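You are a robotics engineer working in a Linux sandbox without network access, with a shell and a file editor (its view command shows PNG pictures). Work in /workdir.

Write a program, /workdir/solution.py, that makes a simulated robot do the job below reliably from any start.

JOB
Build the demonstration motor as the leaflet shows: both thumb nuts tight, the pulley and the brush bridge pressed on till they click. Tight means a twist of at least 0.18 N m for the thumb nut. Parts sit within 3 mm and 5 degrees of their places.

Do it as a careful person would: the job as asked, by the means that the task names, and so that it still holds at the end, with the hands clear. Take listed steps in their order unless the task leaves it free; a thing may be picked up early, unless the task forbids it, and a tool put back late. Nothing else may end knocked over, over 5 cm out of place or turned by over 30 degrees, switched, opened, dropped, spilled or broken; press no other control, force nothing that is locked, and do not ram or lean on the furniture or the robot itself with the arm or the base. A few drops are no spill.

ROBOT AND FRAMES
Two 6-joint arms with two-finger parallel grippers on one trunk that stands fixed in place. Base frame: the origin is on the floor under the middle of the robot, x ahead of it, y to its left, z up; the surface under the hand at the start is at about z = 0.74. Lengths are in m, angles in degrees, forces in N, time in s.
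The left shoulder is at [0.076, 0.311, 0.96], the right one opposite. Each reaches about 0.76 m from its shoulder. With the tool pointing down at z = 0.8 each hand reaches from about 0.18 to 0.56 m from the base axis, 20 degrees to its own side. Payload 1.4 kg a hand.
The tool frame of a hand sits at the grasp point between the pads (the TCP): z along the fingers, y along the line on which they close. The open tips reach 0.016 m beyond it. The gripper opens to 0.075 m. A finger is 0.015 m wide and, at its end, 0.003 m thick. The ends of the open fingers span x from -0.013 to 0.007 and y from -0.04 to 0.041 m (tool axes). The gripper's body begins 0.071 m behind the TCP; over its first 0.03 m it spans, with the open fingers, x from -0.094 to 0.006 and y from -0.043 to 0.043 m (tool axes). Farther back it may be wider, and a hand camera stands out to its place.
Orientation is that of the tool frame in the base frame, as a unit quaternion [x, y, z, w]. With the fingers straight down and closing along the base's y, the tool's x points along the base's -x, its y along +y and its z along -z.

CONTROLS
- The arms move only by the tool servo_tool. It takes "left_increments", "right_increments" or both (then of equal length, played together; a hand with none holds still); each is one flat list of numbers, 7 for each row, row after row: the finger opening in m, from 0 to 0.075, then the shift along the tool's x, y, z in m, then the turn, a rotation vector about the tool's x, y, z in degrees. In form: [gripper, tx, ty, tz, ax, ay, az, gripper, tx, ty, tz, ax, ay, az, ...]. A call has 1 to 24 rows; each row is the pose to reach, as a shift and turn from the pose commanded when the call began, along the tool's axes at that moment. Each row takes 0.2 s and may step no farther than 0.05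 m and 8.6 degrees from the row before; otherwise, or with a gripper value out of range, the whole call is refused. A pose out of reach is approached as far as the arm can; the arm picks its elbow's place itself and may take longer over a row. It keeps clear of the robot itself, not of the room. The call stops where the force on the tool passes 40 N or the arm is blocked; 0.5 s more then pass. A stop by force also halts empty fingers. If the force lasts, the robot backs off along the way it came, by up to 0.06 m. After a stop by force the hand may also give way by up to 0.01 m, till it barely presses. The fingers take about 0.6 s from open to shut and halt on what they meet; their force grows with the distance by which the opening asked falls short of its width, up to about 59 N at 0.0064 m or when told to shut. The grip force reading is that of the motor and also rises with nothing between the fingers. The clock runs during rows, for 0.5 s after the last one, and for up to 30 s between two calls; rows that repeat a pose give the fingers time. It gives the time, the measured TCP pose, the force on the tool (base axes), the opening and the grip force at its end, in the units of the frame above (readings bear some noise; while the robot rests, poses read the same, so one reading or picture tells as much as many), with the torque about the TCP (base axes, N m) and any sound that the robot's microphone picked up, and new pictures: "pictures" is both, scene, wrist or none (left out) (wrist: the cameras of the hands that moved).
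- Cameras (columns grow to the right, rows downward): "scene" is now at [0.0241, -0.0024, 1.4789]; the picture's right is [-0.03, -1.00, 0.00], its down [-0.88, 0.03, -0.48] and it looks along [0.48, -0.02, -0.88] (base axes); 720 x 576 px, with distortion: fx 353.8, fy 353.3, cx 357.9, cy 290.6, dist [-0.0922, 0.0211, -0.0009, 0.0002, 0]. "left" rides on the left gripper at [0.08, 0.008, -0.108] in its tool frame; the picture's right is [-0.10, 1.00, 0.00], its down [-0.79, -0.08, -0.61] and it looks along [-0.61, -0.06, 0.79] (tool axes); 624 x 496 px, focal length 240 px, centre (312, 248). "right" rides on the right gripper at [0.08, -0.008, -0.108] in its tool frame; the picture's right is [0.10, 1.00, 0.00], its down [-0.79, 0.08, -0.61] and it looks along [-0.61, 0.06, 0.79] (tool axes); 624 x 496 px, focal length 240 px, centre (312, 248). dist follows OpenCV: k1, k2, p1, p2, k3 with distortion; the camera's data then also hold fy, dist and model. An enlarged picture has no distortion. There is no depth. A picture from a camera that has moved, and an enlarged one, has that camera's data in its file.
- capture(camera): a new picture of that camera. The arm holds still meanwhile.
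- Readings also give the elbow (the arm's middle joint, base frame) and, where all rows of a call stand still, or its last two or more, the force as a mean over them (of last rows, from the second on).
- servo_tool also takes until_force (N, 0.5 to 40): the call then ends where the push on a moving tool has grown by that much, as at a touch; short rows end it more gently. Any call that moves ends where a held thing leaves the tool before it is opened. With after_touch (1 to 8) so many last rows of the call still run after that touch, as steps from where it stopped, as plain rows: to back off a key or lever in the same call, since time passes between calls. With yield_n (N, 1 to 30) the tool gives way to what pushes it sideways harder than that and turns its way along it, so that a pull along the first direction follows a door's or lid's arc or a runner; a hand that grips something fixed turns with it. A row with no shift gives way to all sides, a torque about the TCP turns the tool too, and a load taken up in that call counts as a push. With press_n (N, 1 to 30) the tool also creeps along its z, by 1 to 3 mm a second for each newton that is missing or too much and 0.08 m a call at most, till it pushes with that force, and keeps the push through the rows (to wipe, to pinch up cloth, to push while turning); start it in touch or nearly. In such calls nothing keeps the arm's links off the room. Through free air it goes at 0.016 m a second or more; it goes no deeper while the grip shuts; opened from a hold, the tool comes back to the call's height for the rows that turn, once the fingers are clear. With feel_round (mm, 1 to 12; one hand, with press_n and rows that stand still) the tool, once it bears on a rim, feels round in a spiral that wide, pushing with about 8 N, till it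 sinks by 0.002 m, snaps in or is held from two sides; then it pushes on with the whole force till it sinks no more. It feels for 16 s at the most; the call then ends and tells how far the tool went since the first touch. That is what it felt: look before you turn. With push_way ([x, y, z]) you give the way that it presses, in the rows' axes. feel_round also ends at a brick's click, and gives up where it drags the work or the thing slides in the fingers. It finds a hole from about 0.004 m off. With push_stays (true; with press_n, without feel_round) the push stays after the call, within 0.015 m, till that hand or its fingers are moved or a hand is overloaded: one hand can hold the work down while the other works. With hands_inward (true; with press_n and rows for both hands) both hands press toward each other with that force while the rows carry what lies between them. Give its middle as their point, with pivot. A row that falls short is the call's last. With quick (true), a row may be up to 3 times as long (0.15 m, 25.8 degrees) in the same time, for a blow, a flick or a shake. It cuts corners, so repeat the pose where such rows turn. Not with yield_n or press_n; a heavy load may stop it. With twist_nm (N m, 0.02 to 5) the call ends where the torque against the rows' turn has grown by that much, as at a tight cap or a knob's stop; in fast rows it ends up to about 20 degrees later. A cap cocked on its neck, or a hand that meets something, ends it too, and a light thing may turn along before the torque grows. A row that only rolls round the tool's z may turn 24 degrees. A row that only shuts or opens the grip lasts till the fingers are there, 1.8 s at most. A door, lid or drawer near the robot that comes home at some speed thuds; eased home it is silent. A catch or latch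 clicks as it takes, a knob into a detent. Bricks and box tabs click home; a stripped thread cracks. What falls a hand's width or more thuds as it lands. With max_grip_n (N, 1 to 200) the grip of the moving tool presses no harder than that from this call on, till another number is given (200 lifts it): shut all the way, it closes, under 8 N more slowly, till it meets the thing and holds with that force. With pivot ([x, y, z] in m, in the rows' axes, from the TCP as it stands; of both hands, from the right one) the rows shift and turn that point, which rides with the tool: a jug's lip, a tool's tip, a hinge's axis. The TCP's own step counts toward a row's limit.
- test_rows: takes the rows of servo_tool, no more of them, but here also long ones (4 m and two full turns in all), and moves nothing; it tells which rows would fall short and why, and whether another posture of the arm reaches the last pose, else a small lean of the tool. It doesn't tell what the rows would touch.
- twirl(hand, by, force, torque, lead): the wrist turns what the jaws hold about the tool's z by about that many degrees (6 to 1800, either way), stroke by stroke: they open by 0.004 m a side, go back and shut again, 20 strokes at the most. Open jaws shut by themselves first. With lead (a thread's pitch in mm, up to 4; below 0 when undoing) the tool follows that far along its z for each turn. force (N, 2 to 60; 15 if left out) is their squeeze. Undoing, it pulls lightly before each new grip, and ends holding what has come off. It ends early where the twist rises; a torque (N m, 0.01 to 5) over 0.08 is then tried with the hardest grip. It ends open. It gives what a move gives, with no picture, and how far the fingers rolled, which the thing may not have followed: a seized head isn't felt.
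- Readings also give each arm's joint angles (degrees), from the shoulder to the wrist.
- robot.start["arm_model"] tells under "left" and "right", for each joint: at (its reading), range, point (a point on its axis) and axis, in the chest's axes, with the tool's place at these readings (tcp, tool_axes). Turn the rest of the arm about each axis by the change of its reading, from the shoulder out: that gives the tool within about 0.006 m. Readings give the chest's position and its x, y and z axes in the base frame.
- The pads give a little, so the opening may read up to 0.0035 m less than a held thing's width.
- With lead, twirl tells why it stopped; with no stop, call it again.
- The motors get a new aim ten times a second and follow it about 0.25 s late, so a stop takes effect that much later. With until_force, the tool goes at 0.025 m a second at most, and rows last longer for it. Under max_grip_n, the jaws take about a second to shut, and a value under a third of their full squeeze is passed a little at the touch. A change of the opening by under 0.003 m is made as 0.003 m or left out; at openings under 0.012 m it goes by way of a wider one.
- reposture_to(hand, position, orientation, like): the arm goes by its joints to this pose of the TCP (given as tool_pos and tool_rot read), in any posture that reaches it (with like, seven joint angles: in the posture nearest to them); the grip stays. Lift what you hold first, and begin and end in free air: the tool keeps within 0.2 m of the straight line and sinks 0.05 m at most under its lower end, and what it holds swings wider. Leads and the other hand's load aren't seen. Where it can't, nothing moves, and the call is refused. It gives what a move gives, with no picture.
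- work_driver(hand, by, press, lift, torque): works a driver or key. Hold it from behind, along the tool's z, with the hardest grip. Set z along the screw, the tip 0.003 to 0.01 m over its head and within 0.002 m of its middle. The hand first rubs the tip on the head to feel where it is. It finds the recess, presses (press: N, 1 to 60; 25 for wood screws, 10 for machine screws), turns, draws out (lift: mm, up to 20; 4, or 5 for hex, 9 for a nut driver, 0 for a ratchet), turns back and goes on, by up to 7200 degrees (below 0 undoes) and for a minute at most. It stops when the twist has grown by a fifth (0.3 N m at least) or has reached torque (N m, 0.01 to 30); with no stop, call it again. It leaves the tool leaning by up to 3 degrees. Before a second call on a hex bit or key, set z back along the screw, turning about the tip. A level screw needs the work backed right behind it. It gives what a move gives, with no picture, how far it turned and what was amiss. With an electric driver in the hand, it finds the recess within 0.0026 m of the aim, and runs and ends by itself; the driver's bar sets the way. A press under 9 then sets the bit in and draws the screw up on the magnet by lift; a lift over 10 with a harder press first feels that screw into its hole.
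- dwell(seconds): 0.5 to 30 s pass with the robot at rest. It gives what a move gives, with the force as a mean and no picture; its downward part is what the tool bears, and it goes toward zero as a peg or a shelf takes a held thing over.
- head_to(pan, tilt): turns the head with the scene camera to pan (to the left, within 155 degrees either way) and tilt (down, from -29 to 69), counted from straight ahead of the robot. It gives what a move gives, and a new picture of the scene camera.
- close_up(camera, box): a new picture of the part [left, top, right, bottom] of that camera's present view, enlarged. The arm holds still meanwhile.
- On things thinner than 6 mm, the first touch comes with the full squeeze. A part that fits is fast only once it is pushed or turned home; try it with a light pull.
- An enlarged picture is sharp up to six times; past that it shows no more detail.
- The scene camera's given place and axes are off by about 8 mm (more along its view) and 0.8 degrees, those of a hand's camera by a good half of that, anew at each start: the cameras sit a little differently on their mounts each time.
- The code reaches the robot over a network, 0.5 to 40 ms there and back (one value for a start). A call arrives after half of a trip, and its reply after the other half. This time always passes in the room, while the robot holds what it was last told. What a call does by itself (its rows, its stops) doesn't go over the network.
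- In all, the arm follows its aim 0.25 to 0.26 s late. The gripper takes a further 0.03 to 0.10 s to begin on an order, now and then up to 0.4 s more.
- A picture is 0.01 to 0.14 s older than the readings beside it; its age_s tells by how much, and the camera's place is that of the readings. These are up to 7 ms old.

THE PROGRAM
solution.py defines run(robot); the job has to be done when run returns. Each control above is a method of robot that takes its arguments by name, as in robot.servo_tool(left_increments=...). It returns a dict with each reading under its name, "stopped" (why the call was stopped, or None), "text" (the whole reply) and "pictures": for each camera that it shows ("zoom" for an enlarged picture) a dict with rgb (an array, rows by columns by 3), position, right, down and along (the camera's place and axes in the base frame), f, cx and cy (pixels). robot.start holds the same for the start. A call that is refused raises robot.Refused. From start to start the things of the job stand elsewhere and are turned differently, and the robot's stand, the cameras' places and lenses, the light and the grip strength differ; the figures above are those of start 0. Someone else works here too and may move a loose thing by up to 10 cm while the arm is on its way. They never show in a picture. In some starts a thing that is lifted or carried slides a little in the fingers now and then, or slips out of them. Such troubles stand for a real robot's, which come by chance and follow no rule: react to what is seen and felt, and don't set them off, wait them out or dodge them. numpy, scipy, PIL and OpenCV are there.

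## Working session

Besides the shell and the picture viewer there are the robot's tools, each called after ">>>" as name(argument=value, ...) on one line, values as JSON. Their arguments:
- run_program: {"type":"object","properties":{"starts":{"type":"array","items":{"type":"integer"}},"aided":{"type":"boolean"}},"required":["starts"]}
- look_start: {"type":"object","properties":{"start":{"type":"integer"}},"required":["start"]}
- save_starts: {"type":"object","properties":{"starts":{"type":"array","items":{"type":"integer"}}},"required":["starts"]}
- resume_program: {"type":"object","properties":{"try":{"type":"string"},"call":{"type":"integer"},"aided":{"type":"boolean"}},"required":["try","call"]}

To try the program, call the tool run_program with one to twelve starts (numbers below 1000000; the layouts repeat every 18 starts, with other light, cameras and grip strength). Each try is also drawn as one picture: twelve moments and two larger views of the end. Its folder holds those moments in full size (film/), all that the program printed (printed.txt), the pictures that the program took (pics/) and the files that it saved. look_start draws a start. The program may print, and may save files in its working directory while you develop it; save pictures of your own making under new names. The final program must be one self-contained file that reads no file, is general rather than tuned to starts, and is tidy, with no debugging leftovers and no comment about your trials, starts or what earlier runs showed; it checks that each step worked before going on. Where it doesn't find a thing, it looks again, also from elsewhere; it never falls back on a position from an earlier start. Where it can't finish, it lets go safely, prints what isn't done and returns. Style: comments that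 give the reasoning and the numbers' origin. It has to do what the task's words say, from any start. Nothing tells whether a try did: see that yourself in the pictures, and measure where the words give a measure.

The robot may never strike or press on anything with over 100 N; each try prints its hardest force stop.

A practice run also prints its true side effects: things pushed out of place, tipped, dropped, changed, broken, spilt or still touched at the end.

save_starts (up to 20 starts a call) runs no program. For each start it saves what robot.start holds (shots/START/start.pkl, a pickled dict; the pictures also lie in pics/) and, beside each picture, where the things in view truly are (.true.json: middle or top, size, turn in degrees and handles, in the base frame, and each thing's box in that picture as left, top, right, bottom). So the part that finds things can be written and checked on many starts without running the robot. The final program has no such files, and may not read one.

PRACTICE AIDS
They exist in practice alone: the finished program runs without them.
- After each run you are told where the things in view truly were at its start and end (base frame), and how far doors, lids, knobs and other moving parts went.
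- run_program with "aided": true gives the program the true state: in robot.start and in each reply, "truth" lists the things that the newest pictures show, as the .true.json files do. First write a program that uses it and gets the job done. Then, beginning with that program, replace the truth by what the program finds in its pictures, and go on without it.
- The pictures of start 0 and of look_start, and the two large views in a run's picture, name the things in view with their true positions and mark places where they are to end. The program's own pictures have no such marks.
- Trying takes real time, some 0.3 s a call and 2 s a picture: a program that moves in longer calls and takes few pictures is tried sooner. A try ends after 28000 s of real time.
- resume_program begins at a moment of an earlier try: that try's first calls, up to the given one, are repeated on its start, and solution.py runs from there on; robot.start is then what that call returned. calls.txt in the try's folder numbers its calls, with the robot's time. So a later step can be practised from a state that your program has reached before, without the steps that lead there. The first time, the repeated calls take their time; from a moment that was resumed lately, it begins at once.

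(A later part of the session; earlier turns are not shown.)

```bash
cd /workdir && cat src/a_kin.py src/b_model.py
```

```text
import functools
import itertools
import math

import cv2
import numpy as np
from scipy.optimize import least_squares
from scipy.spatial import ConvexHull
from scipy.spatial.transform import Rotation

MM = 0.001
UP = np.array([0.0, 0.0, 1.0])


# ---------------------------------------------------------------- poses

def pose(p=(0, 0, 0), R=None):
    T = np.eye(4)
    T[:3, 3] = p
    if R is not None:
        T[:3, :3] = R
    return T


def rot(axis, deg):
    c, s = math.cos(math.radians(deg)), math.sin(math.radians(deg))
    i, j = {'x': (1, 2), 'y': (2, 0), 'z': (0, 1)}[axis]
    T = np.eye(4)
    T[i, i], T[i, j], T[j, i], T[j, j] = c, -s, s, c
    return T


def inv(T):
    return pose(-T[:3, :3].T @ T[:3, 3], T[:3, :3].T)


def apply(T, P):
    return np.asarray(P) @ T[:3, :3].T + T[:3, 3]


def rotvec(R):
    return Rotation.from_matrix(R[:3, :3]).as_rotvec()


def turn(v):
    return cv2.Rodrigues(np.asarray(v, float))[0]


def unit(v):
    return np.asarray(v, float) / np.linalg.norm(v)


def wrap(deg, period=360.0):
    return (deg + period / 2) % period - period / 2


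def gap(A, B):
    """Distance (m) and angle (degrees) between two poses."""
    c = (np.sum(A[:3, :3] * B[:3, :3]) - 1) / 2
    return float(np.linalg.norm(A[:3, 3] - B[:3, 3])), math.degrees(math.acos(min(1.0, max(-1.0, c))))


def blend(A, B, t):
    return pose(A[:3, 3] + t * (B[:3, 3] - A[:3, 3]), A[:3, :3] @ turn(t * rotvec(A[:3, :3].T @ B[:3, :3])))


def shifted(T, d):
    T = T.copy()
    T[..., :3, 3] += d
    return T


def level(v, to=UP):
    """The smallest rotation that turns the direction v up (or to another direction)."""
    axis = np.cross(v, to)
    angle = math.atan2(np.linalg.norm(axis), np.dot(v, to))
    if np.linalg.norm(axis) < 1e-9:
        axis = np.cross(v, (0.6, 0.8, 0.0))
    return turn(unit(axis) * angle)


def yaw_of(T):
    return math.degrees(math.atan2(T[1, 0], T[0, 0]))


DOWN = rot('y', 180)        # fingers straight down, closing along the base's y


# ---------------------------------------------------------------- kinematics
# Link lengths are those of robot.start["arm_model"] at a square posture. Joint angles are
# kept in the right arm's signs; the left arm reads joints 1, 5 and 6 the other way round.

SHOULDER_Z, SHOULDER_R, UPPER_ARM, WRIST = 0.96, 0.02, 0.264, 0.074
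FOREARM, FOREARM_BEND = math.hypot(0.245, 0.06), math.degrees(math.atan2(0.06, 0.245))
TCP_FROM_WRIST = np.array([0.044, 0.0, 0.1663])
Q_LOW = np.array([-148.0, -88, 2, -88, 2, -118])
Q_HIGH = np.array([148.0, 118, 175, 88, 178, 118])
SIDE = {'left': 1, 'right': -1}


def joints_read(hand, reading):
    q = np.delete(np.array(reading[hand + '_joint angles'], float), 2)
    return q if hand == 'right' else np.array([-q[0], q[1], q[2], q[3], 180 - q[4], -q[5]])


def links(hand, q):
    """Frames at the shoulder, the elbow, the wrist's pitch joint, its middle and the TCP."""
    shoulder = pose((0.06, 0.3 * SIDE[hand], SHOULDER_Z)) @ rot('z', q[0]) @ pose((SHOULDER_R, 0, 0)) @ rot('y', q[1])
    elbow = shoulder @ pose((0, 0, UPPER_ARM)) @ rot('y', q[2] - 90)
    pitch = elbow @ pose((0.245, 0, 0.06)) @ rot('y', q[3] - 90)
    wrist = pitch @ pose((0, 0, -WRIST)) @ rot('x', 90 - q[4])
    return shoulder, elbow, pitch, wrist, wrist @ rot('z', -q[5]) @ DOWN @ pose(TCP_FROM_WRIST)


def fk(hand, q):
    return links(hand, q)[-1]


def ik(hand, T):
    """Elbow-up joint angles for one TCP pose or many; not numbers where the arm is too short."""
    x, z = np.moveaxis(T[..., :3, 0], -1, 0), np.moveaxis(T[..., :3, 2], -1, 0)
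    w = np.moveaxis(T[..., :3, 3] - T[..., :3, :3] @ TCP_FROM_WRIST - (0.06, 0.3 * SIDE[hand], SHOULDER_Z), -1, 0)
    q1 = np.arctan2(w[1], w[0])
    c1, s1 = np.cos(q1), np.sin(q1)
    pitch = np.arctan2(-z[2], z[0] * c1 + z[1] * s1)
    r = np.hypot(w[0], w[1]) - SHOULDER_R - WRIST * np.cos(pitch)
    h = w[2] + WRIST * np.sin(pitch)
    c = (r * r + h * h - UPPER_ARM ** 2 - FOREARM ** 2) / (2 * UPPER_ARM * FOREARM)
    bend = np.arccos(np.where(np.abs(c) <= 1, c, np.nan))
    q2 = np.degrees(np.arctan2(r, h) - np.arctan2(FOREARM * np.sin(bend), UPPER_ARM + FOREARM * c))
    q3 = np.degrees(bend) + FOREARM_BEND
    q4 = wrap(np.degrees(pitch) + 90 - q2 - q3)
    q5 = np.degrees(np.arccos(np.clip(z[1] * c1 - z[0] * s1, -1, 1)))
    x0 = -np.array([np.sin(pitch) * c1, np.sin(pitch) * s1, np.cos(pitch)])     # the tool's x with no roll
    q6 = np.degrees(np.arctan2(-(x0 * np.moveaxis(T[..., :3, 1], -1, 0)).sum(0), (x0 * x).sum(0)))
    return np.stack([np.degrees(q1), q2, q3, q4, q5, q6], -1)


def slack(q):
    """Degrees left to the nearest joint limit; a nearly straight elbow counts as one."""
    return np.nan_to_num(np.minimum(np.minimum(q - Q_LOW, Q_HIGH - q).min(-1), q[..., 2] - FOREARM_BEND - 12), nan=-90.0)


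# The hand's corners (camera, its line of sight, body, fingertips) and the wrist, in the tool's frame,
# and the radius that each stands for; the last radius is that of the forearm's end.
CORNERS = np.array([(x, k * y, z) for k in (-1, 1) for x, y, z in ((114, 30, -112), (98, 30, -91), (80, 30, -145), (45, 10, -50), (-94, 60, -60),
                                                                  (-40, 60, -60), (9, 60, -60), (0, 35, 16))] + [(-44, 0, -166)]) * MM
RADII = np.r_[np.zeros(16), 0.06, 0.06]
# The front corner of the robot's platform, as its cameras see it, and the 16 mm more that the robot keeps off itself.
STAND = np.array([0.155, 0.435, 0.855]) + 0.016


def berth(hand, T, q, walls):
    """How far (m) the hand and the forearm stay from the platform, the arms' feet and the walls."""
    q1, upper, fore = np.radians([q[..., 0], q[..., 1], q[..., 1] + q[..., 2] - FOREARM_BEND])
    r = SHOULDER_R + UPPER_ARM * np.sin(upper) + FOREARM * np.sin(fore)
    end = np.stack([0.06 + r * np.cos(q1), 0.3 * SIDE[hand] + r * np.sin(q1), SHOULDER_Z + UPPER_ARM * np.cos(upper) + FOREARM * np.cos(fore)], -1)
    P = np.concatenate([CORNERS @ np.swapaxes(T[..., :3, :3], -1, -2) + T[..., None, :3, 3], end[..., None, :]], -2)
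    x, y, z = P[..., 0], np.abs(P[..., 1]), P[..., 2]
    gaps = [np.max([x - STAND[0], y - STAND[1], z - STAND[2]], 0), np.maximum(np.hypot(x - 0.06, y - 0.3) - 0.06, z - 1.02)]
    gaps += [-(P[..., :2] @ wall[:2] + wall[2]) for wall in walls]
    return np.nan_to_num((np.min(gaps, 0) - RADII).min(-1))


# ---------------------------------------------------------------- shapes

class Shape:
    """A thing as points along its edges (to fit it to pictures) and convex solids (to tell
    what hides or touches what). Sizes are given in mm and kept in m."""

    def __init__(self, step=2.0):
        self.step, self.rows, self.solids = step, [], []

    def edge(self, a, b, n1, n2, sharp=True, bevel=0.0, step=None):
        """A straight edge between two faces. One that isn't sharp shows only as an outline."""
        a, b = np.array(a, float), np.array(b, float)
        length = np.linalg.norm(b - a)
        n = max(1, int(length / (step or self.step) + 0.5))
        for t in (np.arange(n) + 0.5) / n:
            self.rows.append(np.r_[(a + t * (b - a)) * MM, (b - a) / length, n1, n2, sharp, bevel * MM])

    def solid(self, corners):
        V = np.array(corners, float) * MM
        planes = np.unique(ConvexHull(V).equations.round(7), axis=0)
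        self.solids.append((planes, V))

    def block(self, x0, x1, y0, y1, z0, z1):
        self.solid([(x, y, z) for x in (x0, x1) for y in (y0, y1) for z in (z0, z1)])

    def prism(self, outline, lo, hi, axis=2, bevel=0.0, ends=(0, 1), step=None, sharp=True):
        """Edges of a counter-clockwise outline drawn out along an axis."""
        def at(p, h):
            return np.roll([p[0], p[1], h], axis - 2)
        pts = np.array(outline, float)
        sides = [at(unit((q[1] - p[1], p[0] - q[0])), 0) for p, q in zip(pts, np.roll(pts, -1, 0))]
        for i, (p, q) in enumerate(zip(pts, np.roll(pts, -1, 0))):
            for k in ends:
                self.edge(at(p, (lo, hi)[k]), at(q, (lo, hi)[k]), sides[i], at((0, 0), 2 * k - 1), sharp, bevel, step)
            corner = sides[i] @ sides[i - 1] < 0.8
            self.edge(at(p, lo), at(p, hi), sides[i], sides[i - 1], sharp and corner, bevel * corner, step)

    def box(self, x0, x1, y0, y1, z0, z1, **how):
        self.prism([(x0, y0), (x1, y0), (x1, y1), (x0, y1)], z0, z1, **how)
        self.block(x0, x1, y0, y1, z0, z1)

    def cylinder(self, r, lo, hi, centre=(0, 0), axis=2, n=20, ends=(0, 1), step=None):
        self.prism(circle(r, n) + centre, lo, hi, axis, ends=ends, step=step)
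        self.solid([np.roll([*p, h], axis - 2) for p in circle(r, min(n, 10)) + centre for h in (lo, hi)])

    def ring(self, r, h, facing, centre=(0, 0), axis=2, step=99):
        """The rim of a hole in a flat face."""
        pts = [np.roll([*p, h], axis - 2) for p in circle(r, 12) * 1.035 + centre]
        normal = np.roll([0, 0, facing], axis - 2)
        for p, q in zip(pts, pts[1:] + pts[:1]):
            self.edge(p, q, normal, normal, step=step)

    def done(self):
        A = np.array(self.rows).reshape(-1, 14)
        self.P, self.D, self.N1, self.N2 = A[:, 0:3], A[:, 3:6], A[:, 6:9], A[:, 9:12]
        self.sharp, self.bevel = A[:, 12] > 0, A[:, 13]
        self.corners = np.vstack([V for _, V in self.solids])
        spread = np.random.default_rng(0).uniform(self.corners.min(0), self.corners.max(0), (2000, 3))
        self.filling = spread[depth_in(self, spread) > 0.0008][:60]
        self.low, self.high = self.corners.min(0), self.corners.max(0)
        seams = np.vstack([np.linspace(V[i], V[j], 2 + int(np.linalg.norm(V[i] - V[j]) / 0.006)) for _, V in self.solids
                           for face in ConvexHull(V).simplices for i, j in zip(face, np.roll(face, 1))])
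        seams = seams[np.unique(np.rint(seams / 0.004), axis=0, return_index=True)[1]]
        self.skin = np.vstack([self.corners, seams[depth_in(self, seams) < 0.0005]])
        self.sides = {}
        del self.rows
        return self

    def exposed(self, way):
        """Which edge points the shape itself leaves in sight from about this direction."""
        key = tuple(np.rint(4 * way).astype(int))
        if key not in self.sides:
            self.sides[key] = ~hidden(unit(key), self.P, [(self, np.eye(4))])
        return self.sides[key]


def circle(r, n):
    a = np.arange(n) * 2 * np.pi / n
    return r * np.c_[np.cos(a), np.sin(a)]


def depth_in(shape, P):
    """How deep (m) points lie in a shape; outside, about their distance from it, below 0."""
    return -np.min([(P @ planes[:, :3].T + planes[:, 3]).max(1) for planes, _ in shape.solids], axis=0)


def hidden(eye, P, things, margin=0.0004):
    """Which points lie behind a solid of the (shape, pose) pairs, seen from the eye."""
    out = np.zeros(len(P), bool)
    for shape, T in things:
        back = inv(T)
        o, Q = apply(back, eye), apply(back, P)
        for planes, _ in shape.solids:
            start = (planes[:, :3] @ o + planes[:, 3] + margin)[:, None]
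            rate = planes[:, :3] @ (Q - o).T
            rate[np.abs(rate) < 1e-12] = 1e-12
            t = -start / rate
            out |= np.where(rate < 0, t, 0).max(0) < np.where(rate > 0, t, 1).min(0)
    return out


def clearance(A, B, far=0.03):
    """The gap (m) between two (shape, pose) pairs, up to far; below 0 where they overlap."""
    least = far
    for (a, S), (b, T) in ((A, B), (B, A)):
        P = apply(inv(T) @ S, a.skin)
        P = P[np.all((P > b.low - far) & (P < b.high + far), axis=1)]
        if len(P):
            least = min(least, -depth_in(b, P).max())
    return least
```

```bash
cd /workdir && cat src/c_parts.py src/d_vision.py
```

```text
# ---------------------------------------------------------------- the kit and the hand
# All sizes in mm, measured by fitting these shapes to enlarged pictures. The base's frame lies
# on its plate: x toward the pulley's end, y toward the blue pocket and the threaded studs.

TABLE, BOARD, PLATE = 0.74, 0.746, 0.758        # heights of the three surfaces (m)
POST_X, ROD_Y, ROD_TOP, STUD_TOP = 70, 16, 64, 73
PIN_X, PIN_Y, PIN_TOP = -41, 19, 13.5
POCKET_X, POCKET_Y, POCKET_TOP = 12, 36, 12.2
POST_TOP, AXIS_Z = 53.6, 50                     # a post's height, and the shaft's in its slot


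def make_base():
    s = Shape(3)
    s.box(-125, 125, -65, 65, -14.7, 0, bevel=1.5, step=6)
    s.block(-120, 120, -60, 60, -18, -14)
    for x in (-POST_X, POST_X):
        for y, top in ((-ROD_Y, ROD_TOP), (ROD_Y, STUD_TOP)):
            s.cylinder(2.9, 3, top - 1.5, (x, y), ends=())
            s.ring(1.75, top, 1, (x, y))
    for y in (-PIN_Y, PIN_Y):
        s.cylinder(1.9, 1, PIN_TOP - 2, (PIN_X, y), ends=())
    for y in (-POCKET_Y, POCKET_Y):
        x0, x1, y0, y1 = POCKET_X - 29.4, POCKET_X + 29.4, y - 14.4, y + 14.4
        s.prism([(x0, y0), (x1, y0), (x1, y1), (x0, y1)], 0, POCKET_TOP)
        s.prism([(x0 + 3.8, y0 + 3.8), (x0 + 3.8, y1 - 3.8), (x1 - 3.8, y1 - 3.8), (x1 - 3.8, y0 + 3.8)], 0, 8, ends=(0,))
        for wall in ((x0, x1, y0, y0 + 3.8), (x0, x1, y1 - 3.8, y1), (x0, x0 + 3.8, y0, y1), (x1 - 3.8, x1, y0, y1)):
            s.block(*wall, 0, POCKET_TOP - 0.8)
    for x in (-108, -90):                       # the two terminals
        s.cylinder(6.1, 0, 4, (x, -48), n=12)
        s.cylinder(4.5, 4, 12.2, (x, -48), n=12, ends=(1,))
    return s.done()


def make_post():
    s = Shape(2)
    half = [(26, 0), (26, POST_TOP), (5.6, POST_TOP), (3.35, 51.4), (3.35, 47)]
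    s.prism(half + [(-y, z) for y, z in half[::-1]], -8.9, 8.9, axis=0)
    s.block(-9, 9, -26, 26, 0, 47)
    for k in (-1, 1):
        s.solid([(x, k * y, z) for x in (-9, 9) for y, z in half[:4] + [(3.35, 0)]])
        s.ring(3.5, POST_TOP, 1, (0, k * ROD_Y))
        s.ring(3.5, 0, -1, (0, k * ROD_Y))
        s.edge((-9, k * 8.2, POST_TOP), (9, k * 8.2, POST_TOP), UP, UP)         # where the brass ends
        for x in (-1, 1):
            s.edge((8.9 * x, k * 8.2, 47), (8.9 * x, k * 8.2, POST_TOP), (x, 0, 0), (x, 0, 0))
            s.edge((8.9 * x, k * 8.2, 47), (8.9 * x, k * 3.35, 47), (x, 0, 0), (x, 0, 0))
    return s.done()


def make_bar():
    s = Shape(2)
    s.box(-9, 9, -26, 26, 0, 12, bevel=0.5)
    for y in (-ROD_Y, ROD_Y):
        s.ring(3.5, 12, 1, (0, y))
        s.ring(3.5, 0, -1, (0, y))
    return s.done()


def make_magnet():
    s = Shape(2.5)
    s.box(-25, 25, -10, 10, 0, 70, bevel=1.0)
    return s.done()


def make_nut():
    s = Shape(2)
    s.cylinder(13, 3.8, 15, n=12)
    s.cylinder(8, 0, 3.8, ends=(0,))
    s.ring(3.25, 15, 1)
    s.ring(3.25, 0, -1)
    return s.done()


def make_pulley():
    s = Shape(2)
    s.cylinder(17, 0, 5, n=32)
    s.cylinder(13.3, 5, 10, ends=())
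    s.cylinder(17, 10, 15, n=32)
    s.ring(4, 15, 1, step=1)
    s.ring(4, 0, -1, step=1)
    return s.done()


def make_armature():
    """Along z, from the commutator's end to the pulley's; 0 is midway between the spacers."""
    s = Shape(2)
    for r, lo, hi, ends in ((2.95, -85, -60.8, (0,)), (5.95, -60.8, -52.6, (0,)), (7, -52.6, -30.5, (0, 1)),
                            (2.95, -30.5, -22, ()), (5.95, 46, 60.8, (1,)), (2.95, 60.8, 81.2, ()),
                            (4.95, 81.2, 86.2, (0, 1)), (2.95, 86.2, 99.2, (1,))):
        s.cylinder(r, lo, hi, ends=ends)
    s.cylinder(22.2, -13.3, 37.5, n=36)
    s.solid([(*p, z) for z, r in ((-22, 10), (-17, 19), (41, 19), (46, 10)) for p in circle(r, 10)])
    return s.done()


def make_cradle():
    """The two wooden rests, in the frame of an armature that lies with its x down."""
    s = Shape(6)
    for z in (-70, 70):
        s.box(-3, 30, -20, 20, z - 7, z + 7)
    return s.done()


def make_bridge():
    s = Shape(2.5)
    s.box(-8, 8, -26, 26, 66.5, 80, bevel=1.2, sharp=False)     # so well rounded that only its outline shows
    for k in (-1, 1):
        s.box(-8, 8, *sorted((k * 12, k * 26)), 0, 68, bevel=0.3, ends=(0,))
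        s.block(-4, 4, k * 7, k * 12, 45, 56)       # the brushes
        s.ring(2.4, 0, -1, (0, k * PIN_Y))
    return s.done()


@functools.lru_cache(maxsize=None)
def make_hand(half, camera=True):
    """The hand in the tool's frame, each finger half (mm) from the middle: they are thin plates
    with a straight edge on the camera's side and a slanting one on the other."""
    s = Shape(1.5)
    cuts = [(16, -4.9, 0, 2.7), (-10.7, -25.4, 0, 7.6), (-45, -60, 4.6, 20.8)]    # z, back x, inner y, outer y
    for side in (-1, 1):
        rims = [np.array([(7, half + y0, z), (7, half + y1, z), (x, half + y1, z), (x, half + y0, z)]) * (1, side, 1)
                for z, x, y0, y1 in cuts]
        for A, B in zip(rims, rims[1:]):
            s.solid(np.vstack([A, B]))
            faces = [unit(np.cross(A[(i + 1) % 4] - A[i], B[i] - A[i])) for i in range(4)]
            faces = [n * np.sign(n @ (a - A.mean(0))) for n, a in zip(faces, A)]
            for i in range(4):
                s.edge(A[i], B[i], faces[i], faces[i - 1], sharp=False)
                if A is rims[0]:
                    s.edge(A[i], A[(i + 1) % 4], faces[i], (0, 0, 1), sharp=False, step=1)
        s.solid([(x, side * (half + y), z) for z, back, out in ((-45, -60, 21), (-56, -90, 29), (-68, -90, 29))
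                 for x in (8, back) for y in (0, out)])
    s.block(-94, 9, -45, 45, -84, -58)
    s.block(-76, -12, -32, 32, -160, -84)
    if camera:
        s.solid([(x, y, z) for y in (-30, 30) for x, z in ((-12, -100), (64, -118), (98, -91), (114, -112), (80, -145), (-12, -145))])
    return s.done()


class Kind:
    """A kind of thing. paint tells its colour from the tones (see tones). round: it may stand
    turned any way about its z. flips: it looks the same upside down. tilts: the angles between
    its z and the vertical at which it may be found."""

    def __init__(self, name, shape, paint, round=False, flips=False, tilts=None):
        self.name, self.shape, self.paint, self.round, self.flips = name, shape, paint, round, flips
        self.low, self.high = shape.low, shape.high
        self.middle, self.size = (self.low + self.high) / 2, self.high - self.low
        self.radius = np.linalg.norm(shape.corners - self.middle, axis=1).max()
        ups = [(math.sin(t) * math.cos(a), math.sin(t) * math.sin(a), math.cos(t))
               for t in np.radians(tilts or range(0, 91 if flips else 181, 15))
               for a in ([0] if round else np.linspace(-np.pi / 2, np.pi / 2, 1 + 2 * int(6 * math.sin(t) + 0.5)))]
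        self.attitudes = np.array([rot('z', yaw)[:3, :3] @ level(up) for up in ups
                                   for yaw in range(0, 1 if round and abs(up[2]) > 0.999 else 360, 4 if tilts else 10)])


# The colour limits lie between the clusters that the kit's paints form in the tones.
BASE = Kind('base', make_base(), lambda r, b, v: (abs(r) < 0.12) & (abs(b) < 0.12) & (v > -0.5), tilts=(0,))
POST = Kind('post', make_post(), lambda r, b, v: (v < -0.8) & (r < 0.15) & (abs(b) < 0.3))
BAR = Kind('bar', make_bar(), lambda r, b, v: (abs(r + 0.02) < 0.06) & (abs(b - 0.07) < 0.05) & (v > -0.6) | (v > 0.3) & (b > -0.1),
           flips=True)
NUT = Kind('nut', make_nut(), lambda r, b, v: (b < -0.55) & (r < 0.4) | (v > 0.3) & (b < -0.15), round=True)
PULLEY = Kind('pulley', make_pulley(), lambda r, b, v: (b < -0.8) & (abs(r - 0.22) < 0.15) & (v > -0.5), round=True, flips=True)
ARMATURE = Kind('armature', make_armature(), lambda r, b, v: (r > 0.3) & (b < -0.5) & (r > -0.42 * b) | (v < -0.6) & (b < 0.15) & (r > -0.1),
                round=True, tilts=(80, 90, 100))
RED = Kind('red magnet', make_magnet(), lambda r, b, v: (r > 0.65) & (b > -0.3), flips=True)
BLUE = Kind('blue magnet', make_magnet(), lambda r, b, v: (r < -0.28) & (b > 0.4), flips=True)
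BRIDGE = Kind('bridge', make_bridge(), lambda r, b, v: (abs(r - 0.47) < 0.14) & (abs(b + 0.33) < 0.15) & (v < -0.3))
CRADLE = make_cradle()
for kind, mass in ((POST, 0.06), (BAR, 0.025), (NUT, 0.03), (PULLEY, 0.03), (ARMATURE, 0.36), (RED, 0.2), (BLUE, 0.2), (BRIDGE, 0.05)):
    kind.mass = mass


class Seat:
    """A part's place on the base (mm). It comes in against the direction out: entry is how far
    from its place it first meets the base, and clear how far it is free of everything."""

    def __init__(self, name, kind, place, entry, clear, R=np.eye(4), out=UP):
        self.name, self.kind, self.T = name, kind, pose(np.array(place) * MM) @ R
        self.entry, self.clear, self.out = entry * MM, clear * MM, np.array(out, float)


ALONG = rot('y', 90)
ENDS = (('commutator', -POST_X), ('pulley', POST_X))
BAR_TOP = POST_TOP + 12
# In the leaflet's order.
SEATS = ([Seat('post at the %s end' % end, POST, (x, 0, 0), STUD_TOP, 96) for end, x in ENDS]
         + [Seat('armature', ARMATURE, (0, 0, AXIS_Z), 6.6, 48, ALONG)]
         + [Seat('bar at the %s end' % end, BAR, (x, 0, POST_TOP), STUD_TOP - POST_TOP, 44) for end, x in ENDS]
         + [Seat('thumb nut at the %s end' % end, NUT, (x, ROD_Y, BAR_TOP), STUD_TOP - BAR_TOP, 34) for end, x in ENDS]
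         + [Seat('pulley', PULLEY, (86.2, 0, AXIS_Z), 13.3, 38, ALONG, (1, 0, 0)),
            Seat('red magnet', RED, (POCKET_X, -POCKET_Y, 0), POCKET_TOP, 92),
            Seat('blue magnet', BLUE, (POCKET_X, POCKET_Y, 0), POCKET_TOP, 92),
            Seat('brush bridge', BRIDGE, (PIN_X, 0, 0), PIN_TOP, 98)])


def is_table(r, b, v):
    return (abs(r + 0.2) < 0.07) & (abs(b - 0.21) < 0.07) & (v > -0.9)


def is_green_board(r, b, v):
    return (abs(r + 0.37) < 0.07) & (abs(b + 0.13) < 0.07) & (v > -0.9)


def is_cream_board(r, b, v):
    return (abs(r - 0.01) < 0.06) & (abs(b + 0.04) < 0.06) & (v > -0.6)


# ---------------------------------------------------------------- fitting shapes to pictures

def camera_of(picture):
    u, _, vt = np.linalg.svd(np.array([picture['right'], picture['down'], picture['along']]).T)
    return pose(picture['position'], u @ vt)


class View:
    """An undistorted picture with its camera's pose."""

    def __init__(self, picture, T=None, white=None):
        self.picture, self.rgb, self.white = picture, np.asarray(picture['rgb']), white
        self.f, self.c = picture['f'], np.array([picture['cx'], picture['cy']]) - 0.5
        self.T = camera_of(picture) if T is None else T
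        self.eye = self.T[:3, 3]
        self.size = np.array(self.rgb.shape[1::-1])
        self.blurred = {}

    def project(self, P):
        X = (np.asarray(P) - self.eye) @ self.T[:3, :3]
        return self.c + self.f * X[..., :2] / np.maximum(X[..., 2:], 1e-4)

    def ray(self, uv):
        uv = np.asarray(uv, float)
        return np.concatenate([(uv - self.c) / self.f, np.ones_like(uv[..., :1])], -1) @ self.T[:3, :3].T

    def on_level(self, uv, z):
        d = self.ray(uv)
        return self.eye + d * (z - self.eye[2]) / d[..., 2:]

    def inside(self, uv, border=4):
        return np.all((uv > border) & (uv < self.size - 1 - border), axis=-1)

    def around(self, P, half, grain):
        """The picture within half (m) of a point, redrawn at grain (m) to the pixel."""
        zoom = (P - self.eye) @ self.T[:3, 2] / (self.f * grain)
        n = int(2 * half / grain)
        shift = n / 2 - zoom * self.project(P)
        source = self.rgb if zoom > 0.75 else self.smooth(0.4 / zoom)
        rgb = cv2.warpAffine(source, np.c_[zoom * np.eye(2), shift], (n, n), borderMode=cv2.BORDER_REPLICATE)
        cx, cy = zoom * self.c + shift + 0.5
        return View({'rgb': rgb, 'f': self.f * zoom, 'cx': cx, 'cy': cy}, self.T, self.white)

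    def tones(self):
        if 'tones' not in self.blurred:
            self.blurred['tones'] = tones(self.smooth(1), np.float32(self.white))
        return self.blurred['tones']

    def smooth(self, sigma):
        sigma = round(sigma * 2) / 2
        if sigma not in self.blurred:
            self.blurred[sigma] = cv2.GaussianBlur(self.rgb.astype(np.float32), (0, 0), sigma)
        return self.blurred[sigma]


def outline(shape, T, eye):
    """Points and directions (base frame) of the edges that face the eye, and their indices."""
    to_eye = apply(inv(T), eye) - shape.P
    to_eye /= np.linalg.norm(to_eye, axis=1, keepdims=True)
    a, b = (shape.N1 * to_eye).sum(1), (shape.N2 * to_eye).sum(1)
    keep = np.flatnonzero(np.where(shape.sharp, np.maximum(a, b) > 0.06, a * b < 0))
    P, D, both = shape.P[keep], shape.D[keep], shape.N1[keep] + shape.N2[keep]
    # A rounded edge shows where the sight line grazes it, or else at the middle of its arc.
    graze = np.cross(D, to_eye[keep])
    graze *= np.sign((graze * both).sum(1, keepdims=True))
    out = np.where((a * b < 0)[keep, None], graze, both)
    P = P + shape.bevel[keep, None] * (out / (np.linalg.norm(out, axis=1, keepdims=True) + 1e-9) - both)
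    return apply(T, P), D @ T[:3, :3].T, keep


def normals(view, P, D):
    uv = view.project(P)
    t = view.project(P + 1e-4 * D) - uv
    t /= np.linalg.norm(t, axis=-1, keepdims=True) + 1e-12
    return uv, np.stack([-t[..., 1], t[..., 0]], -1)


def in_sight(shape, T, view, others=()):
    """The edge points that the picture can show: places, pixels, normals and indices."""
    P, D, index = outline(shape, T, view.eye)
    uv, n = normals(view, P, D)
    ok = view.inside(uv)
    ok[ok] = ~hidden(view.eye, apply(T, shape.P[index[ok]]), [(shape, T), *others])
    return P[ok], uv[ok], n[ok], index[ok]


def steps_across(view, uv, n, reach):
    """Up to three steps in tone along each normal: their offsets (px) and how sure each is."""
    pitch = max(1.0, reach / 12)
    s = np.arange(-int(reach / pitch) - 2, int(reach / pitch) + 3) * pitch
    t = np.c_[n[:, 1], -n[:, 0]]
    image, profile = view.smooth(max(1.0, 0.7 * pitch)), 0
    for k in (-3, -1, 1, 3):
        grid = (uv[:, None] + s[:, None] * n[:, None] + k * math.sqrt(pitch) * t[:, None]).astype(np.float32)
        profile = profile + cv2.remap(image, grid, None, cv2.INTER_LINEAR, borderMode=cv2.BORDER_REPLICATE) / 4
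    g = np.linalg.norm(profile[:, 2:] - profile[:, :-2], axis=2) / 2
    left, mid, right = g[:, :-2], g[:, 1:-1], g[:, 2:]
    peak = np.where((mid > left) & (mid >= right), mid, 0)
    where = s[2:-2] + pitch * 0.5 * (left - right) / np.minimum(left - 2 * mid + right, -1e-9) * (peak > 0)
    peak = peak / (profile[:, 2:-2].mean(2) + 24)       # as contrast, so dim light changes nothing
    best = np.argsort(-peak, axis=1)[:, :3]
    peak = np.take_along_axis(peak, best, 1)
    return np.take_along_axis(where, best, 1), peak ** 3 / (peak ** 3 + 0.028 ** 3)


class Fit:
    """A fitted pose; support is the share of the edge points in sight that found a step."""

    def __init__(self, T, support=0.0, count=0, info=None):
        self.T, self.support, self.count, self.info = T, support, count, info


def fit(shape, T, views, others=(), reach=0.004, prior=None, stop=0.7):
    """Moves the pose till the shape's edges lie on steps in the pictures, from a wide search
    (reach, m) down to a narrow one. others: (shape, pose) pairs that may hide it.
    prior: (pose, 6 standard deviations: m along, then degrees about the base's axes)."""
    middle = shape.corners.mean(0)
    T0, spread = prior or (T, (0.02, 0.02, 0.02, 20, 20, 20))
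    stiff = 1 / (np.array(spread) * np.r_[1, 1, 1, [np.pi / 180] * 3]) ** 2
    scale = [v.f / max(np.linalg.norm(apply(T, middle) - v.eye), 0.05) for v in views]
    width, last = reach, False
    while not last:
        last = width * max(scale) <= 4.5 * stop
        seen = []
        for view, px in zip(views, scale):
            P, uv, n, _ = in_sight(shape, T, view, others)
            if len(P) > 3:
                r = max(width * px, 3.0)
                seen.append((view, apply(inv(T), P), uv, n, *steps_across(view, uv, n, r), r))
        if not seen:
            return Fit(T)
        for shrink in (0.5, 0.4, 0.3, 0.25):
            c = apply(T, middle)
            H = np.diag(stiff)
            g = stiff * np.r_[apply(T0, middle) - c, rotvec(T0[:3, :3] @ T[:3, :3].T)]
            found = count = 0
            for view, local, uv, n, offset, sure, r in seen:
                P = apply(T, local)
                X = (P - view.eye) @ view.T[:3, :3]
                miss = offset - ((view.project(P) - uv) * n).sum(1, keepdims=True)
                sigma = max(r * shrink, stop)
                w = sure * np.exp(-0.5 * (miss / sigma) ** 2)
                w /= w.sum(1, keepdims=True) + 0.15
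                d = (np.c_[n, -(n * X[:, :2]).sum(1) / X[:, 2]] * (view.f / X[:, 2:])) @ view.T[:3, :3].T
                J = np.c_[d, np.cross(P - c, d)]
                # Neighbouring points err together, so each counts as a fraction of a measurement.
                H += 0.2 / sigma ** 2 * (J.T * w.sum(1)) @ J
                g += 0.2 / sigma ** 2 * J.T @ (w * miss).sum(1)
                found += (sure * np.exp(-0.5 * (miss / (2 * stop)) ** 2)).max(1).sum()
                count += len(P)
            x = np.linalg.solve(H, g)
            T = pose(c + x[:3], turn(x[3:])) @ pose(-c) @ T
        width *= 0.55
    return Fit(T, found / count, count, H)


def edge_maps(view):
    """For each of 8 directions, how surely a step across it lies within a pixel or two."""
    image = view.smooth(0.5)
    gx, gy = (cv2.Sobel(image, -1, i, 1 - i, scale=1 / 8) / (image.mean(2, keepdims=True) + 24) for i in (1, 0))
    a, b = (gx * gx - gy * gy).sum(2), (2 * gx * gy).sum(2)
    maps = []
    for t in np.arange(8) * np.pi / 4:
        g = np.maximum(a * math.cos(t) + b * math.sin(t) - 0.6 * np.hypot(a, b), 0) / 0.4
        maps.append(cv2.GaussianBlur(cv2.dilate(g / (g + 0.05 ** 2), np.ones((2, 2))), (0, 0), 0.9))
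    return np.array(maps, np.float32)


def tones(rgb, white):
    """Logarithms of red over green, of blue over green and of brightness, all against the white
    of the base's plate, so that the light's colour and strength drop out."""
    A = np.log((rgb / white + 0.03) / 1.03)
    return A[..., 0] - A[..., 1], A[..., 2] - A[..., 1], A.max(-1)


def covered(view, things):
    """The pixels that the solids of these (shape, pose) pairs cover."""
    mask = np.zeros(view.size[::-1], np.uint8)
    for shape, T in things:
        for _, corners in shape.solids:
            uv = np.clip(view.project(apply(T, corners)), -9000, 9000)
            cv2.fillConvexPoly(mask, cv2.convexHull(np.rint(uv).astype(np.int32)), 1)
    return mask


def search(kind, attitudes, view, centre, reach, others=(), keep=4):
    """The likeliest poses of a thing whose middle shows within reach (m) of centre. Every
    attitude is slid over the picture and scored by the steps under its edges and the colour
    within it; what the others hide counts neither way."""
    shape, grain = kind.shape, max(0.0008, kind.radius / 50)
    n = int(reach / grain / 2) + 1
    v = view.around(centre, 1.4 * kind.radius + (2 * n + 4) * grain, grain)
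    painted = kind.paint(*v.tones()).astype(np.float32)
    maps = np.concatenate([edge_maps(v), cv2.GaussianBlur(painted, (0, 0), 1)[None]])
    maps[:, (covered(v, others) > 0) & (painted == 0)] = 0.3
    slides = np.lib.stride_tricks.sliding_window_view(maps, (4 * n + 1, 4 * n + 1), axis=(1, 2))[..., ::2, ::2]

    def cells(P):
        uv = v.project(centre + (P - kind.middle) @ attitudes.transpose(0, 2, 1))
        return uv, np.clip(np.rint(uv - 2 * n).astype(int), 0, slides.shape[1] - 1)
    some = np.random.default_rng(0).permutation(len(shape.P))[:max(160, 100000 // len(attitudes))]
    to_eye = unit(v.eye - centre) @ attitudes
    a, b = to_eye @ shape.N1[some].T, to_eye @ shape.N2[some].T
    shown = np.where(shape.sharp[some], np.maximum(a, b) > 0.1, a * b < 0)
    weight = np.where(a * b < 0, 1.0, 0.5).astype(np.float32)      # outlines show better than folds
    uv, cell = cells(shape.P[some])
    t = cells(shape.P[some] + 1e-4 * shape.D[some])[0] - uv
    way = np.rint(np.arctan2(t[..., 0], -t[..., 1]) * 8 / np.pi).astype(int) % 8
    within = cells(shape.filling[:25])[1]
    found = []
    for i in range(len(attitudes)):
        k = shown[i] & shape.exposed(to_eye[i])[some]
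        score = weight[i, k] @ slides[way[i, k], cell[i, k, 1], cell[i, k, 0]].reshape(-1, (2 * n + 1) ** 2)
        score *= 0.3 + slides[8, within[i, :, 1], within[i, :, 0]].sum(0).ravel() / 25
        row, col = divmod(score.argmax(), 2 * n + 1)
        found.append((score.max() / (weight[i, k].sum() + 1) ** 0.8, i, 2 * (col - n), 2 * (row - n)))
    poses = []
    for _, i, du, dv in sorted(found, reverse=True)[:40 * keep]:
        T = pose(v.on_level(v.project(centre) + (du, dv), centre[2]), attitudes[i]) @ pose(-kind.middle)
        if all(apart(kind, T, other) > 0.25 * kind.radius for other in poses):
            poses.append(T)
            if len(poses) == keep:
                break
    return poses


def apart(kind, A, B):
    """How far (m) two poses of a part lie apart, not counting the turns that don't show."""
    if kind.round:
        ends = kind.middle + np.outer((-1, 1), UP) * kind.radius
        a, b = apply(A, ends), apply(B, ends)
        return min(np.linalg.norm(a - c, axis=1).max() for c in (b, b[::-1])[:1 + kind.flips])
    a = apply(A, kind.shape.corners)
    return min(np.linalg.norm(a - apply(B @ S, kind.shape.corners), axis=1).max()
               for S in twins(kind)[:1 if kind is BASE else 4])


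def twins(kind):
    """The half turns after which a part looks as before."""
    axes = 'zxy' if kind.flips else 'z'
    return [np.eye(4)] + [pose(kind.middle) @ rot(axis, 180) @ pose(-kind.middle) for axis in axes]
```

```bash
cd /workdir && cat src/e_world.py
```

```text
# ---------------------------------------------------------------- what lies on the table

class Thing:
    """A thing with its pose; T is None while it isn't known where it is. on_base: its pose in the
    base's frame, if it is on there. seat: the place that it has been put in. top: the way that its
    upper face pointed when it was last seen or let go of."""

    def __init__(self, kind):
        self.kind, self.T, self.on_base, self.seat = kind, None, None, None
        self.held, self.fastened, self.top = False, False, UP

    @property
    def middle(self):
        return apply(self.T, self.kind.middle)

    @property
    def body(self):
        return self.kind.shape, self.T


def top_view(views, grain=0.0012):
    """Pictures from one eye, joined as if that camera looked straight down on the table."""
    eye = views[0].eye
    size = (int(1.4 / grain), int(0.7 / grain))         # y from 0.65 to -0.75, x from 0.82 to 0.12
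    f = (eye[2] - TABLE) / grain
    top = View({'rgb': np.zeros((*size[::-1], 3), np.uint8), 'f': f, 'cx': (0.65 - eye[1]) / grain, 'cy': (0.82 - eye[0]) / grain},
               pose(eye, np.array([(0, -1, 0), (-1, 0, 0), (0, 0, -1)]).T), views[0].white)
    rays = top.ray(np.dstack(np.meshgrid(np.arange(size[0]), np.arange(size[1]))))
    best = np.full(size[::-1], -1e9)
    for view in views:
        uv = view.project(eye + rays).astype(np.float32)
        inner = np.minimum(uv, view.size - 1 - uv).min(2)
        use = (inner > best) & (inner > 0)
        top.rgb[use], best[use] = cv2.remap(view.rgb, uv, None, cv2.INTER_CUBIC)[use], inner[use]
    return top


def polygon(mask):
    return cv2.approxPolyDP(cv2.convexHull(cv2.findNonZero(mask.astype(np.uint8))), 4, True)[:, 0]


def lies_flat(kind, T, within=3.0):
    up = np.abs(T[2, :3])
    return (max(up[2], math.hypot(up[0], up[1])) if kind.round else up.max()) > math.cos(math.radians(within))


class World:
    def __init__(self):
        self.base = Thing(BASE)
        # Tall things come first, since they may hide the low ones.
        self.parts = [Thing(k) for k in (ARMATURE, RED, BLUE, POST, POST, BRIDGE, PULLEY, BAR, BAR, NUT, NUT)]
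        self.table, self.walls, self.boards, self.cradle, self.leaflet = None, [], [], None, None
        self.extra = []                                 # the hand, while its camera's picture is searched

    def bodies(self, but=()):
        things = [t.body for t in [self.base, *self.parts] if t.T is not None and not t.held and t not in but]
        return things + [b for b in (self.cradle, self.leaflet) if b] + self.extra

    def put(self, part, T):
        # The two faces of a bar or a pulley look alike: the upper one is its top, and on edge, the one that was.
        if part.kind in (BAR, PULLEY) and T[:3, 2] @ (UP if abs(T[2, 2]) > 0.6 else part.top + 0.3 * UP) < 0:
            T = T @ twins(part.kind)[2]
        part.T, part.top = T, T[:3, 2]
        if part.kind is ARMATURE and self.cradle is None and abs(T[2, 3] - BOARD - 0.030) < 0.002:
            along = unit(T[:3, 2] * (1, 1, 0))
            self.cradle = CRADLE, pose(T[:3, 3], np.array([-UP, np.cross(along, -UP), along]).T)

    def room(self, body, but=(), far=0.03, graze=0.0):
        """The least gap (m), up to far, between a (shape, pose) pair and everything else. The
        table and the boards count as graze lower, since a fingertip may brush them."""
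        P = apply(body[1], body[0].corners)
        low, high = P.min(0) - far, P.max(0) + far
        least = min(far, P[:, 2].min() - TABLE + graze, *(-(P[:, :2] @ wall[:2] + wall[2]).max() for wall in self.walls))
        for other in self.bodies(but) + [(shape, shifted(T, -graze * UP)) for shape, T in self.boards]:
            Q = apply(other[1], other[0].corners)
            if np.all(Q.max(0) > low) and np.all(Q.min(0) < high):
                least = min(least, clearance(body, other, far))
        return least

    def move_base(self, T):
        self.base.T = pose((*T[:2, 3], PLATE)) @ rot('z', yaw_of(T))
        for part in self.parts:
            if part.on_base is not None:
                part.T = self.base.T @ part.on_base

    def ground(self, P, plate=True):
        """The height of the table, a board or the base's plate under these points."""
        z = np.full(len(P), TABLE)
        slabs = [(shape.corners.max(0), T, BOARD) for shape, T in self.boards]
        if plate and self.base.T is not None:
            slabs.append((BASE.high, self.base.T, PLATE))
        for half, T, height in slabs:
            z[np.all(np.abs(apply(inv(T), P)[:, :2]) < half[:2], axis=1)] = height
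        return z

    def rested(self, kind, T, eye):
        """The pose, moved along the line of sight till the thing rests on what is under it: one
        picture tells a thing's direction well, but its distance badly."""
        for _ in range(2):
            P, ray = apply(T, kind.shape.P), apply(T, kind.middle) - eye
            # Points within 2 mm of a board's edge may as well lie beside it.
            under = np.min([self.ground(P + d) for d in np.c_[circle(0.002, 4), np.zeros(4)]], axis=0)
            lift = (under - P[:, 2]).max()
            if kind is ARMATURE and abs(T[2, 2]) < 0.05 and under.max() == BOARD:
                lift = BOARD + 0.030 - T[2, 3]          # its axis in the cradle
            T = shifted(T, ray * lift / ray[2])
        return T

    def propped(self, thing, T):
        """Whether a board's edge or another thing is near enough to hold this one at a slant."""
        P = apply(T, thing.kind.shape.P[::3])
        under = [self.ground(P + d) for d in np.c_[circle(0.003, 4), np.zeros(4)]]
        return np.ptp(under) > 0 or any(depth_in(shape, apply(inv(S), P)).max() > -0.004 for shape, S in self.bodies([thing]))

    def refine(self, thing, T, view, reach=0.004, others=None):
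        """Fits a thing that rests on the table. Only a hand's camera is near enough to tell its height."""
        kind, others = thing.kind, self.bodies([thing]) if others is None else others
        close = np.linalg.norm(view.eye - T[:3, 3]) < 0.45
        for again in (False, True):
            if kind is not BASE and not (close and again):
                T = self.rested(kind, T, view.eye)
            found = fit(kind.shape, T, [view], others, reach, (T, (0.01, 0.01, 0.02 if kind is BASE else 0.005 if close else 0.002, 10, 10, 10)))
            T, reach = found.T, 0.002
            if found.support < 0.4 - 0.15 * close:
                break
        found = self.judge(kind, right_way_up(kind, found, view, others), view, others)
        if kind is not BASE and not close:
            found.T = self.rested(kind, found.T, view.eye)
        if not lies_flat(kind, T):
            found.support *= 0.97 if self.propped(thing, self.rested(kind, found.T, view.eye)) else 0.85
        return found

    @staticmethod
    def judge(kind, found, view, others):
        """Lowers a fit's support where little of the thing is in sight or its colour is wrong."""
        P = apply(found.T, kind.shape.filling)
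        uv = view.project(P)
        seen = view.inside(uv) & ~hidden(view.eye, P, others)
        colour = view.smooth(1)[tuple(uv[seen].astype(int).T[::-1])]
        share = kind.paint(*tones(colour, view.white)).mean() if seen.any() else 0.0
        close = np.linalg.norm(view.eye - found.T[:3, 3]) < 0.45    # from near by, gloss and the hand's shade change colours
        found.support *= min(1.0, (0.8 if close else 0.6) + share) * min(1.0, 0.4 + 1.5 * seen.mean())
        if kind is BASE:                                # red and blue on the right sides?
            uv = view.project(apply(found.T, [[(x * MM, k * (POCKET_Y + y) * MM, 0.011) for x in range(-10, 36, 5) for y in (-12, 12)]
                                              for k in (-1, 1)]))
            uv = np.clip(uv, 0, view.size - 1).astype(int)
            r, b, _ = tones(view.smooth(1)[uv[..., 1], uv[..., 0]], view.white)
            found.support *= 1.0 if (r - b)[0].mean() > (r - b)[1].mean() + 0.3 else 0.5
        return found

    def near(self, thing, view, centre, reach):
        """The best fit within reach of centre: lying flat, if that fits well, else in any attitude."""
        kind, others, best = thing.kind, self.bodies([thing]), Fit(None, -1)
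        flat = np.abs(kind.attitudes[:, 2]).max(1) > 0.999
        for attitudes in (kind.attitudes[flat], kind.attitudes[~flat]):
            if len(attitudes) and best.support < 0.87:
                for T in search(kind, attitudes, view, centre, reach, others):
                    best = max(best, self.refine(thing, T, view, 0.003 + 0.04 * kind.radius, others), key=lambda f: f.support)
        return best

    def find(self, thing, view, tries=4):
        """The best fit of a thing at the largest patches of its colour that nothing else explains."""
        kind = thing.kind
        height = PLATE + BASE.middle[2] if kind is BASE else BOARD + 0.5 * np.median(kind.size)
        px = view.f / np.linalg.norm(view.on_level(view.size / 2, height) - view.eye)
        # A part may lie on the base's plate, so only what stands on the plate is left out.
        known = [(shape, T) for shape, T in self.bodies([thing]) if shape is not BASE.shape or kind in (RED, BLUE, BAR)]
        free = self.table_mask(view, height) * (1 - cv2.dilate(covered(view, known), np.ones((3, 3))))

        def density(paint, width):
            patch = cv2.morphologyEx(paint(*view.tones()) * free, cv2.MORPH_OPEN, np.ones((max(2, int(width * px)),) * 2))
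            return cv2.stackBlur(patch.astype(np.float32), (int(min(np.median(kind.size), 0.09) * px) * 2 + 1,) * 2)
        weight = density(kind.paint, 0.004)
        if kind is BASE:                                # white, with some red and some blue near
            weight *= np.minimum(1, 40 * np.sqrt(np.abs(density(RED.paint, 0) * density(BLUE.paint, 0))))
        best = Fit(None)
        for _ in range(tries):
            _, most, _, uv = cv2.minMaxLoc(weight)
            if most < 0.08 or best.support > GOOD_FIT:
                break
            found = self.near(thing, view, view.on_level(uv, height), 0.006 + 0.4 * kind.radius)
            best = max(best, found, key=lambda f: f.support)
            cv2.circle(weight, uv, int(0.9 * kind.radius * px), 0, -1)
        return best

    def fit_on_base(self, kind, guess, view, others):
        """Fits a part whose place the base all but fixes."""
        found = fit(kind.shape, guess, [view], others, 0.003, (guess, (0.002, 0.002, 0.002, 3, 3, 20 if kind.round else 3)))
        return self.judge(kind, found, view, others)

    def find_hanging(self, part, view):
        """A part that was lost on its way in may hang on the rods, the pins or the shaft. Returns whether it does."""
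        if part.kind in (RED, BLUE):                    # these stand on the plate, and their pockets look much like them
            return False
        seats = [seat for seat in SEATS if seat.kind is part.kind and all(other.seat is not seat for other in self.parts)]
        fits = [self.fit_on_base(part.kind, self.base.T @ shifted(seat.T, out * seat.out), view, self.bodies([part]))
                for seat in seats for out in np.arange(0, min(seat.entry, 0.02), 0.004)]
        found = max(fits, key=lambda f: f.support)
        log('hanging', part.kind.name, '%.2f' % found.support, found.count)
        if found.support > 0.72:
            part.T, part.on_base, part.top = found.T, inv(self.base.T) @ found.T, found.T[:3, 2]
        return found.support > 0.72

    def on_table(self, P, margin=0.0):
        return (P[..., :2] @ self.table[:, :2].T + self.table[:, 2]).max(-1) < -margin

    def table_mask(self, view, height):
        uv = np.dstack(np.meshgrid(*(np.arange(0, n, 4) + 1.5 for n in view.size)))
        mask = self.on_table(view.on_level(uv, height), 0.003) & (view.ray(uv)[..., 2] < 0)
        return cv2.resize(mask.astype(np.uint8), tuple(view.size), interpolation=cv2.INTER_NEAREST)

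    def find_table(self, top):
        mask = cv2.morphologyEx(is_table(*top.tones()).astype(np.uint8), cv2.MORPH_OPEN, np.ones((7, 7)))
        _, labels, stats, _ = cv2.connectedComponentsWithStats(mask)
        large = np.flatnonzero(stats[1:, 4] > 0.1 * stats[1:, 4].max()) + 1
        self.table = ConvexHull(top.on_level(polygon(np.isin(labels, large)), TABLE)[:, :2]).equations
        self.walls = self.table[self.table[:, 0] > -0.5]    # one may stand at any edge but the robot's

    def find_leaflet(self, top):
        """The leaflet is the white sheet that runs out of the far side of the top view."""
        self.leaflet = None
        mask = BASE.paint(*top.tones()) & (cv2.dilate(covered(top, self.bodies()), np.ones((7, 7))) == 0)
        mask &= self.table_mask(top, TABLE) > 0
        mask = cv2.morphologyEx(cv2.morphologyEx(mask.astype(np.uint8), cv2.MORPH_OPEN, np.ones((3, 3))), cv2.MORPH_CLOSE, np.ones((5, 5)))
        _, labels, stats, _ = cv2.connectedComponentsWithStats(mask)
        far = [i for i in range(1, len(stats)) if stats[i, 1] < 12 and stats[i, 4] > 500]
        if far:
            hull = top.on_level(polygon(np.isin(labels, far)), TABLE)
            a, b = max(zip(hull, np.roll(hull, 1, 0)), key=lambda ab: abs(ab[0][1] - ab[1][1]) * (ab[0][0] + ab[1][0] < 2 * hull[:, 0].max() - 0.01))
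            sheet = Shape(20)                           # 0.42 m wide, 0.265 m tall, leaning back
            sheet.box(-4, 190, -218, 218, 0, 2)
            sheet.solid([(x, y, z) for y in (-218, 218) for x, z in ((-4, 0), (190, 0), (50, 270), (130, 270))])
            self.leaflet = sheet.done(), pose((a + b) / 2) @ rot('z', wrap(math.degrees(math.atan2(*(b - a)[1::-1])) + 90, 180))

    def find_boards(self, top):
        tone = top.tones()
        plate = cv2.dilate(covered(top, [b for b in (self.base.body, self.leaflet) if b]), np.ones((7, 7)))
        self.boards = []
        for paint in (is_green_board, is_cream_board):
            mask = cv2.morphologyEx((paint(*tone) & (plate == 0)).astype(np.uint8), cv2.MORPH_OPEN, np.ones((5, 5)))
            count, labels, stats, middles = cv2.connectedComponentsWithStats(mask)
            patches = [i for i in range(1, count) if stats[i, 4] > 300 and self.on_table(top.on_level(middles[i], BOARD))]
            if patches:
                main = max(patches, key=lambda i: stats[i, 4])
                pieces = [i for i in patches if np.linalg.norm(middles[i] - middles[main]) < 150]
                P = top.on_level(np.argwhere(np.isin(labels, pieces))[:, ::-1], BOARD)[:, :2]
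                middle, (a, b), angle = cv2.minAreaRect((P / MM).astype(np.float32))
                slab = Shape(10)
                slab.box(-a / 2 - 1.5, a / 2 + 1.5, -b / 2 - 1.5, b / 2 + 1.5, 0, 6)     # blur trims the patch
                self.boards.append((slab.done(), pose((middle[0] * MM, middle[1] * MM, TABLE)) @ rot('z', angle)))


GOOD_FIT, FAIR_FIT = 0.78, 0.6      # right fits find 0.8 to 0.95 of their edges, wrong ones under 0.6


def right_way_up(kind, found, view, others):
    """A post's top has the brass of the bearing, and a magnet's letter stands nearer its top."""
    if kind is POST:
        spots = [(x, y, z) for x in (-9, 9) for y in (-5, 0, 5) for z in (46.5 if y == 0 else 50,)]
        spots += [(x, y, 53.5) for x in (-6, 0, 6) for y in (-5, 5)]
        def mark(r, b, v): return np.clip(-b, 0, 1)
    elif kind in (RED, BLUE):
        spots = [(x, y, z) for x in range(-10, 11, 2) for y in (-10, 10) for z in range(46, 59, 2)]
        def mark(r, b, v): return np.clip(1 - 2 * np.hypot(r, b), 0, 1)
    else:
        return found
    marks = []
    for T in (found.T, found.T @ pose(kind.middle) @ rot('x', 180) @ pose(-kind.middle)):
        P = apply(T, np.array(spots) * MM)
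        uv = view.project(P)
        seen = view.inside(uv) & ~hidden(view.eye, P, [(kind.shape, T), *others], 0.0012)
        colour = view.smooth(1)[tuple(np.rint(uv[seen]).astype(int).T[::-1])]
        marks.append((mark(*tones(colour, view.white)).mean() if seen.any() else 0.12 * (kind is POST), T))
    if marks[1][0] > marks[0][0] + 0.03:
        found.T = marks[1][1]
    return found


def plate_white(view, T):
    """The plate's colour, from spots of it that nothing stands on."""
    uv = view.project(apply(T, [(x * MM, y * MM, 0) for x in range(-115, 116, 10) for y in (-58, -40, 40, 58) if abs(x - 12) > 40]))
    uv = uv[view.inside(uv)].astype(int)
    colours = view.smooth(1)[uv[:, 1], uv[:, 0]]
    return np.median(colours[colours.min(1) >= np.median(colours.min(1))], axis=0)


def rough_white(view):
    """The brightest twelfth of the middle of a top view is plate and cream board."""
    h, w = view.rgb.shape[:2]
    colours = view.rgb[h // 4:3 * h // 4:3, w // 4:4 * w // 5:3].reshape(-1, 3).astype(np.float32)
    return np.median(colours[colours.min(1) > np.percentile(colours.min(1), 92)], axis=0)


def levelling(T, eye):
    """The correction of a camera's pose that puts the base, as it saw it, flat on the table."""
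    tilt = pose(eye, level(T[:3, 2])) @ pose(-eye)
    return shifted(tilt, (0, 0, PLATE - (tilt @ T)[2, 3]))
```

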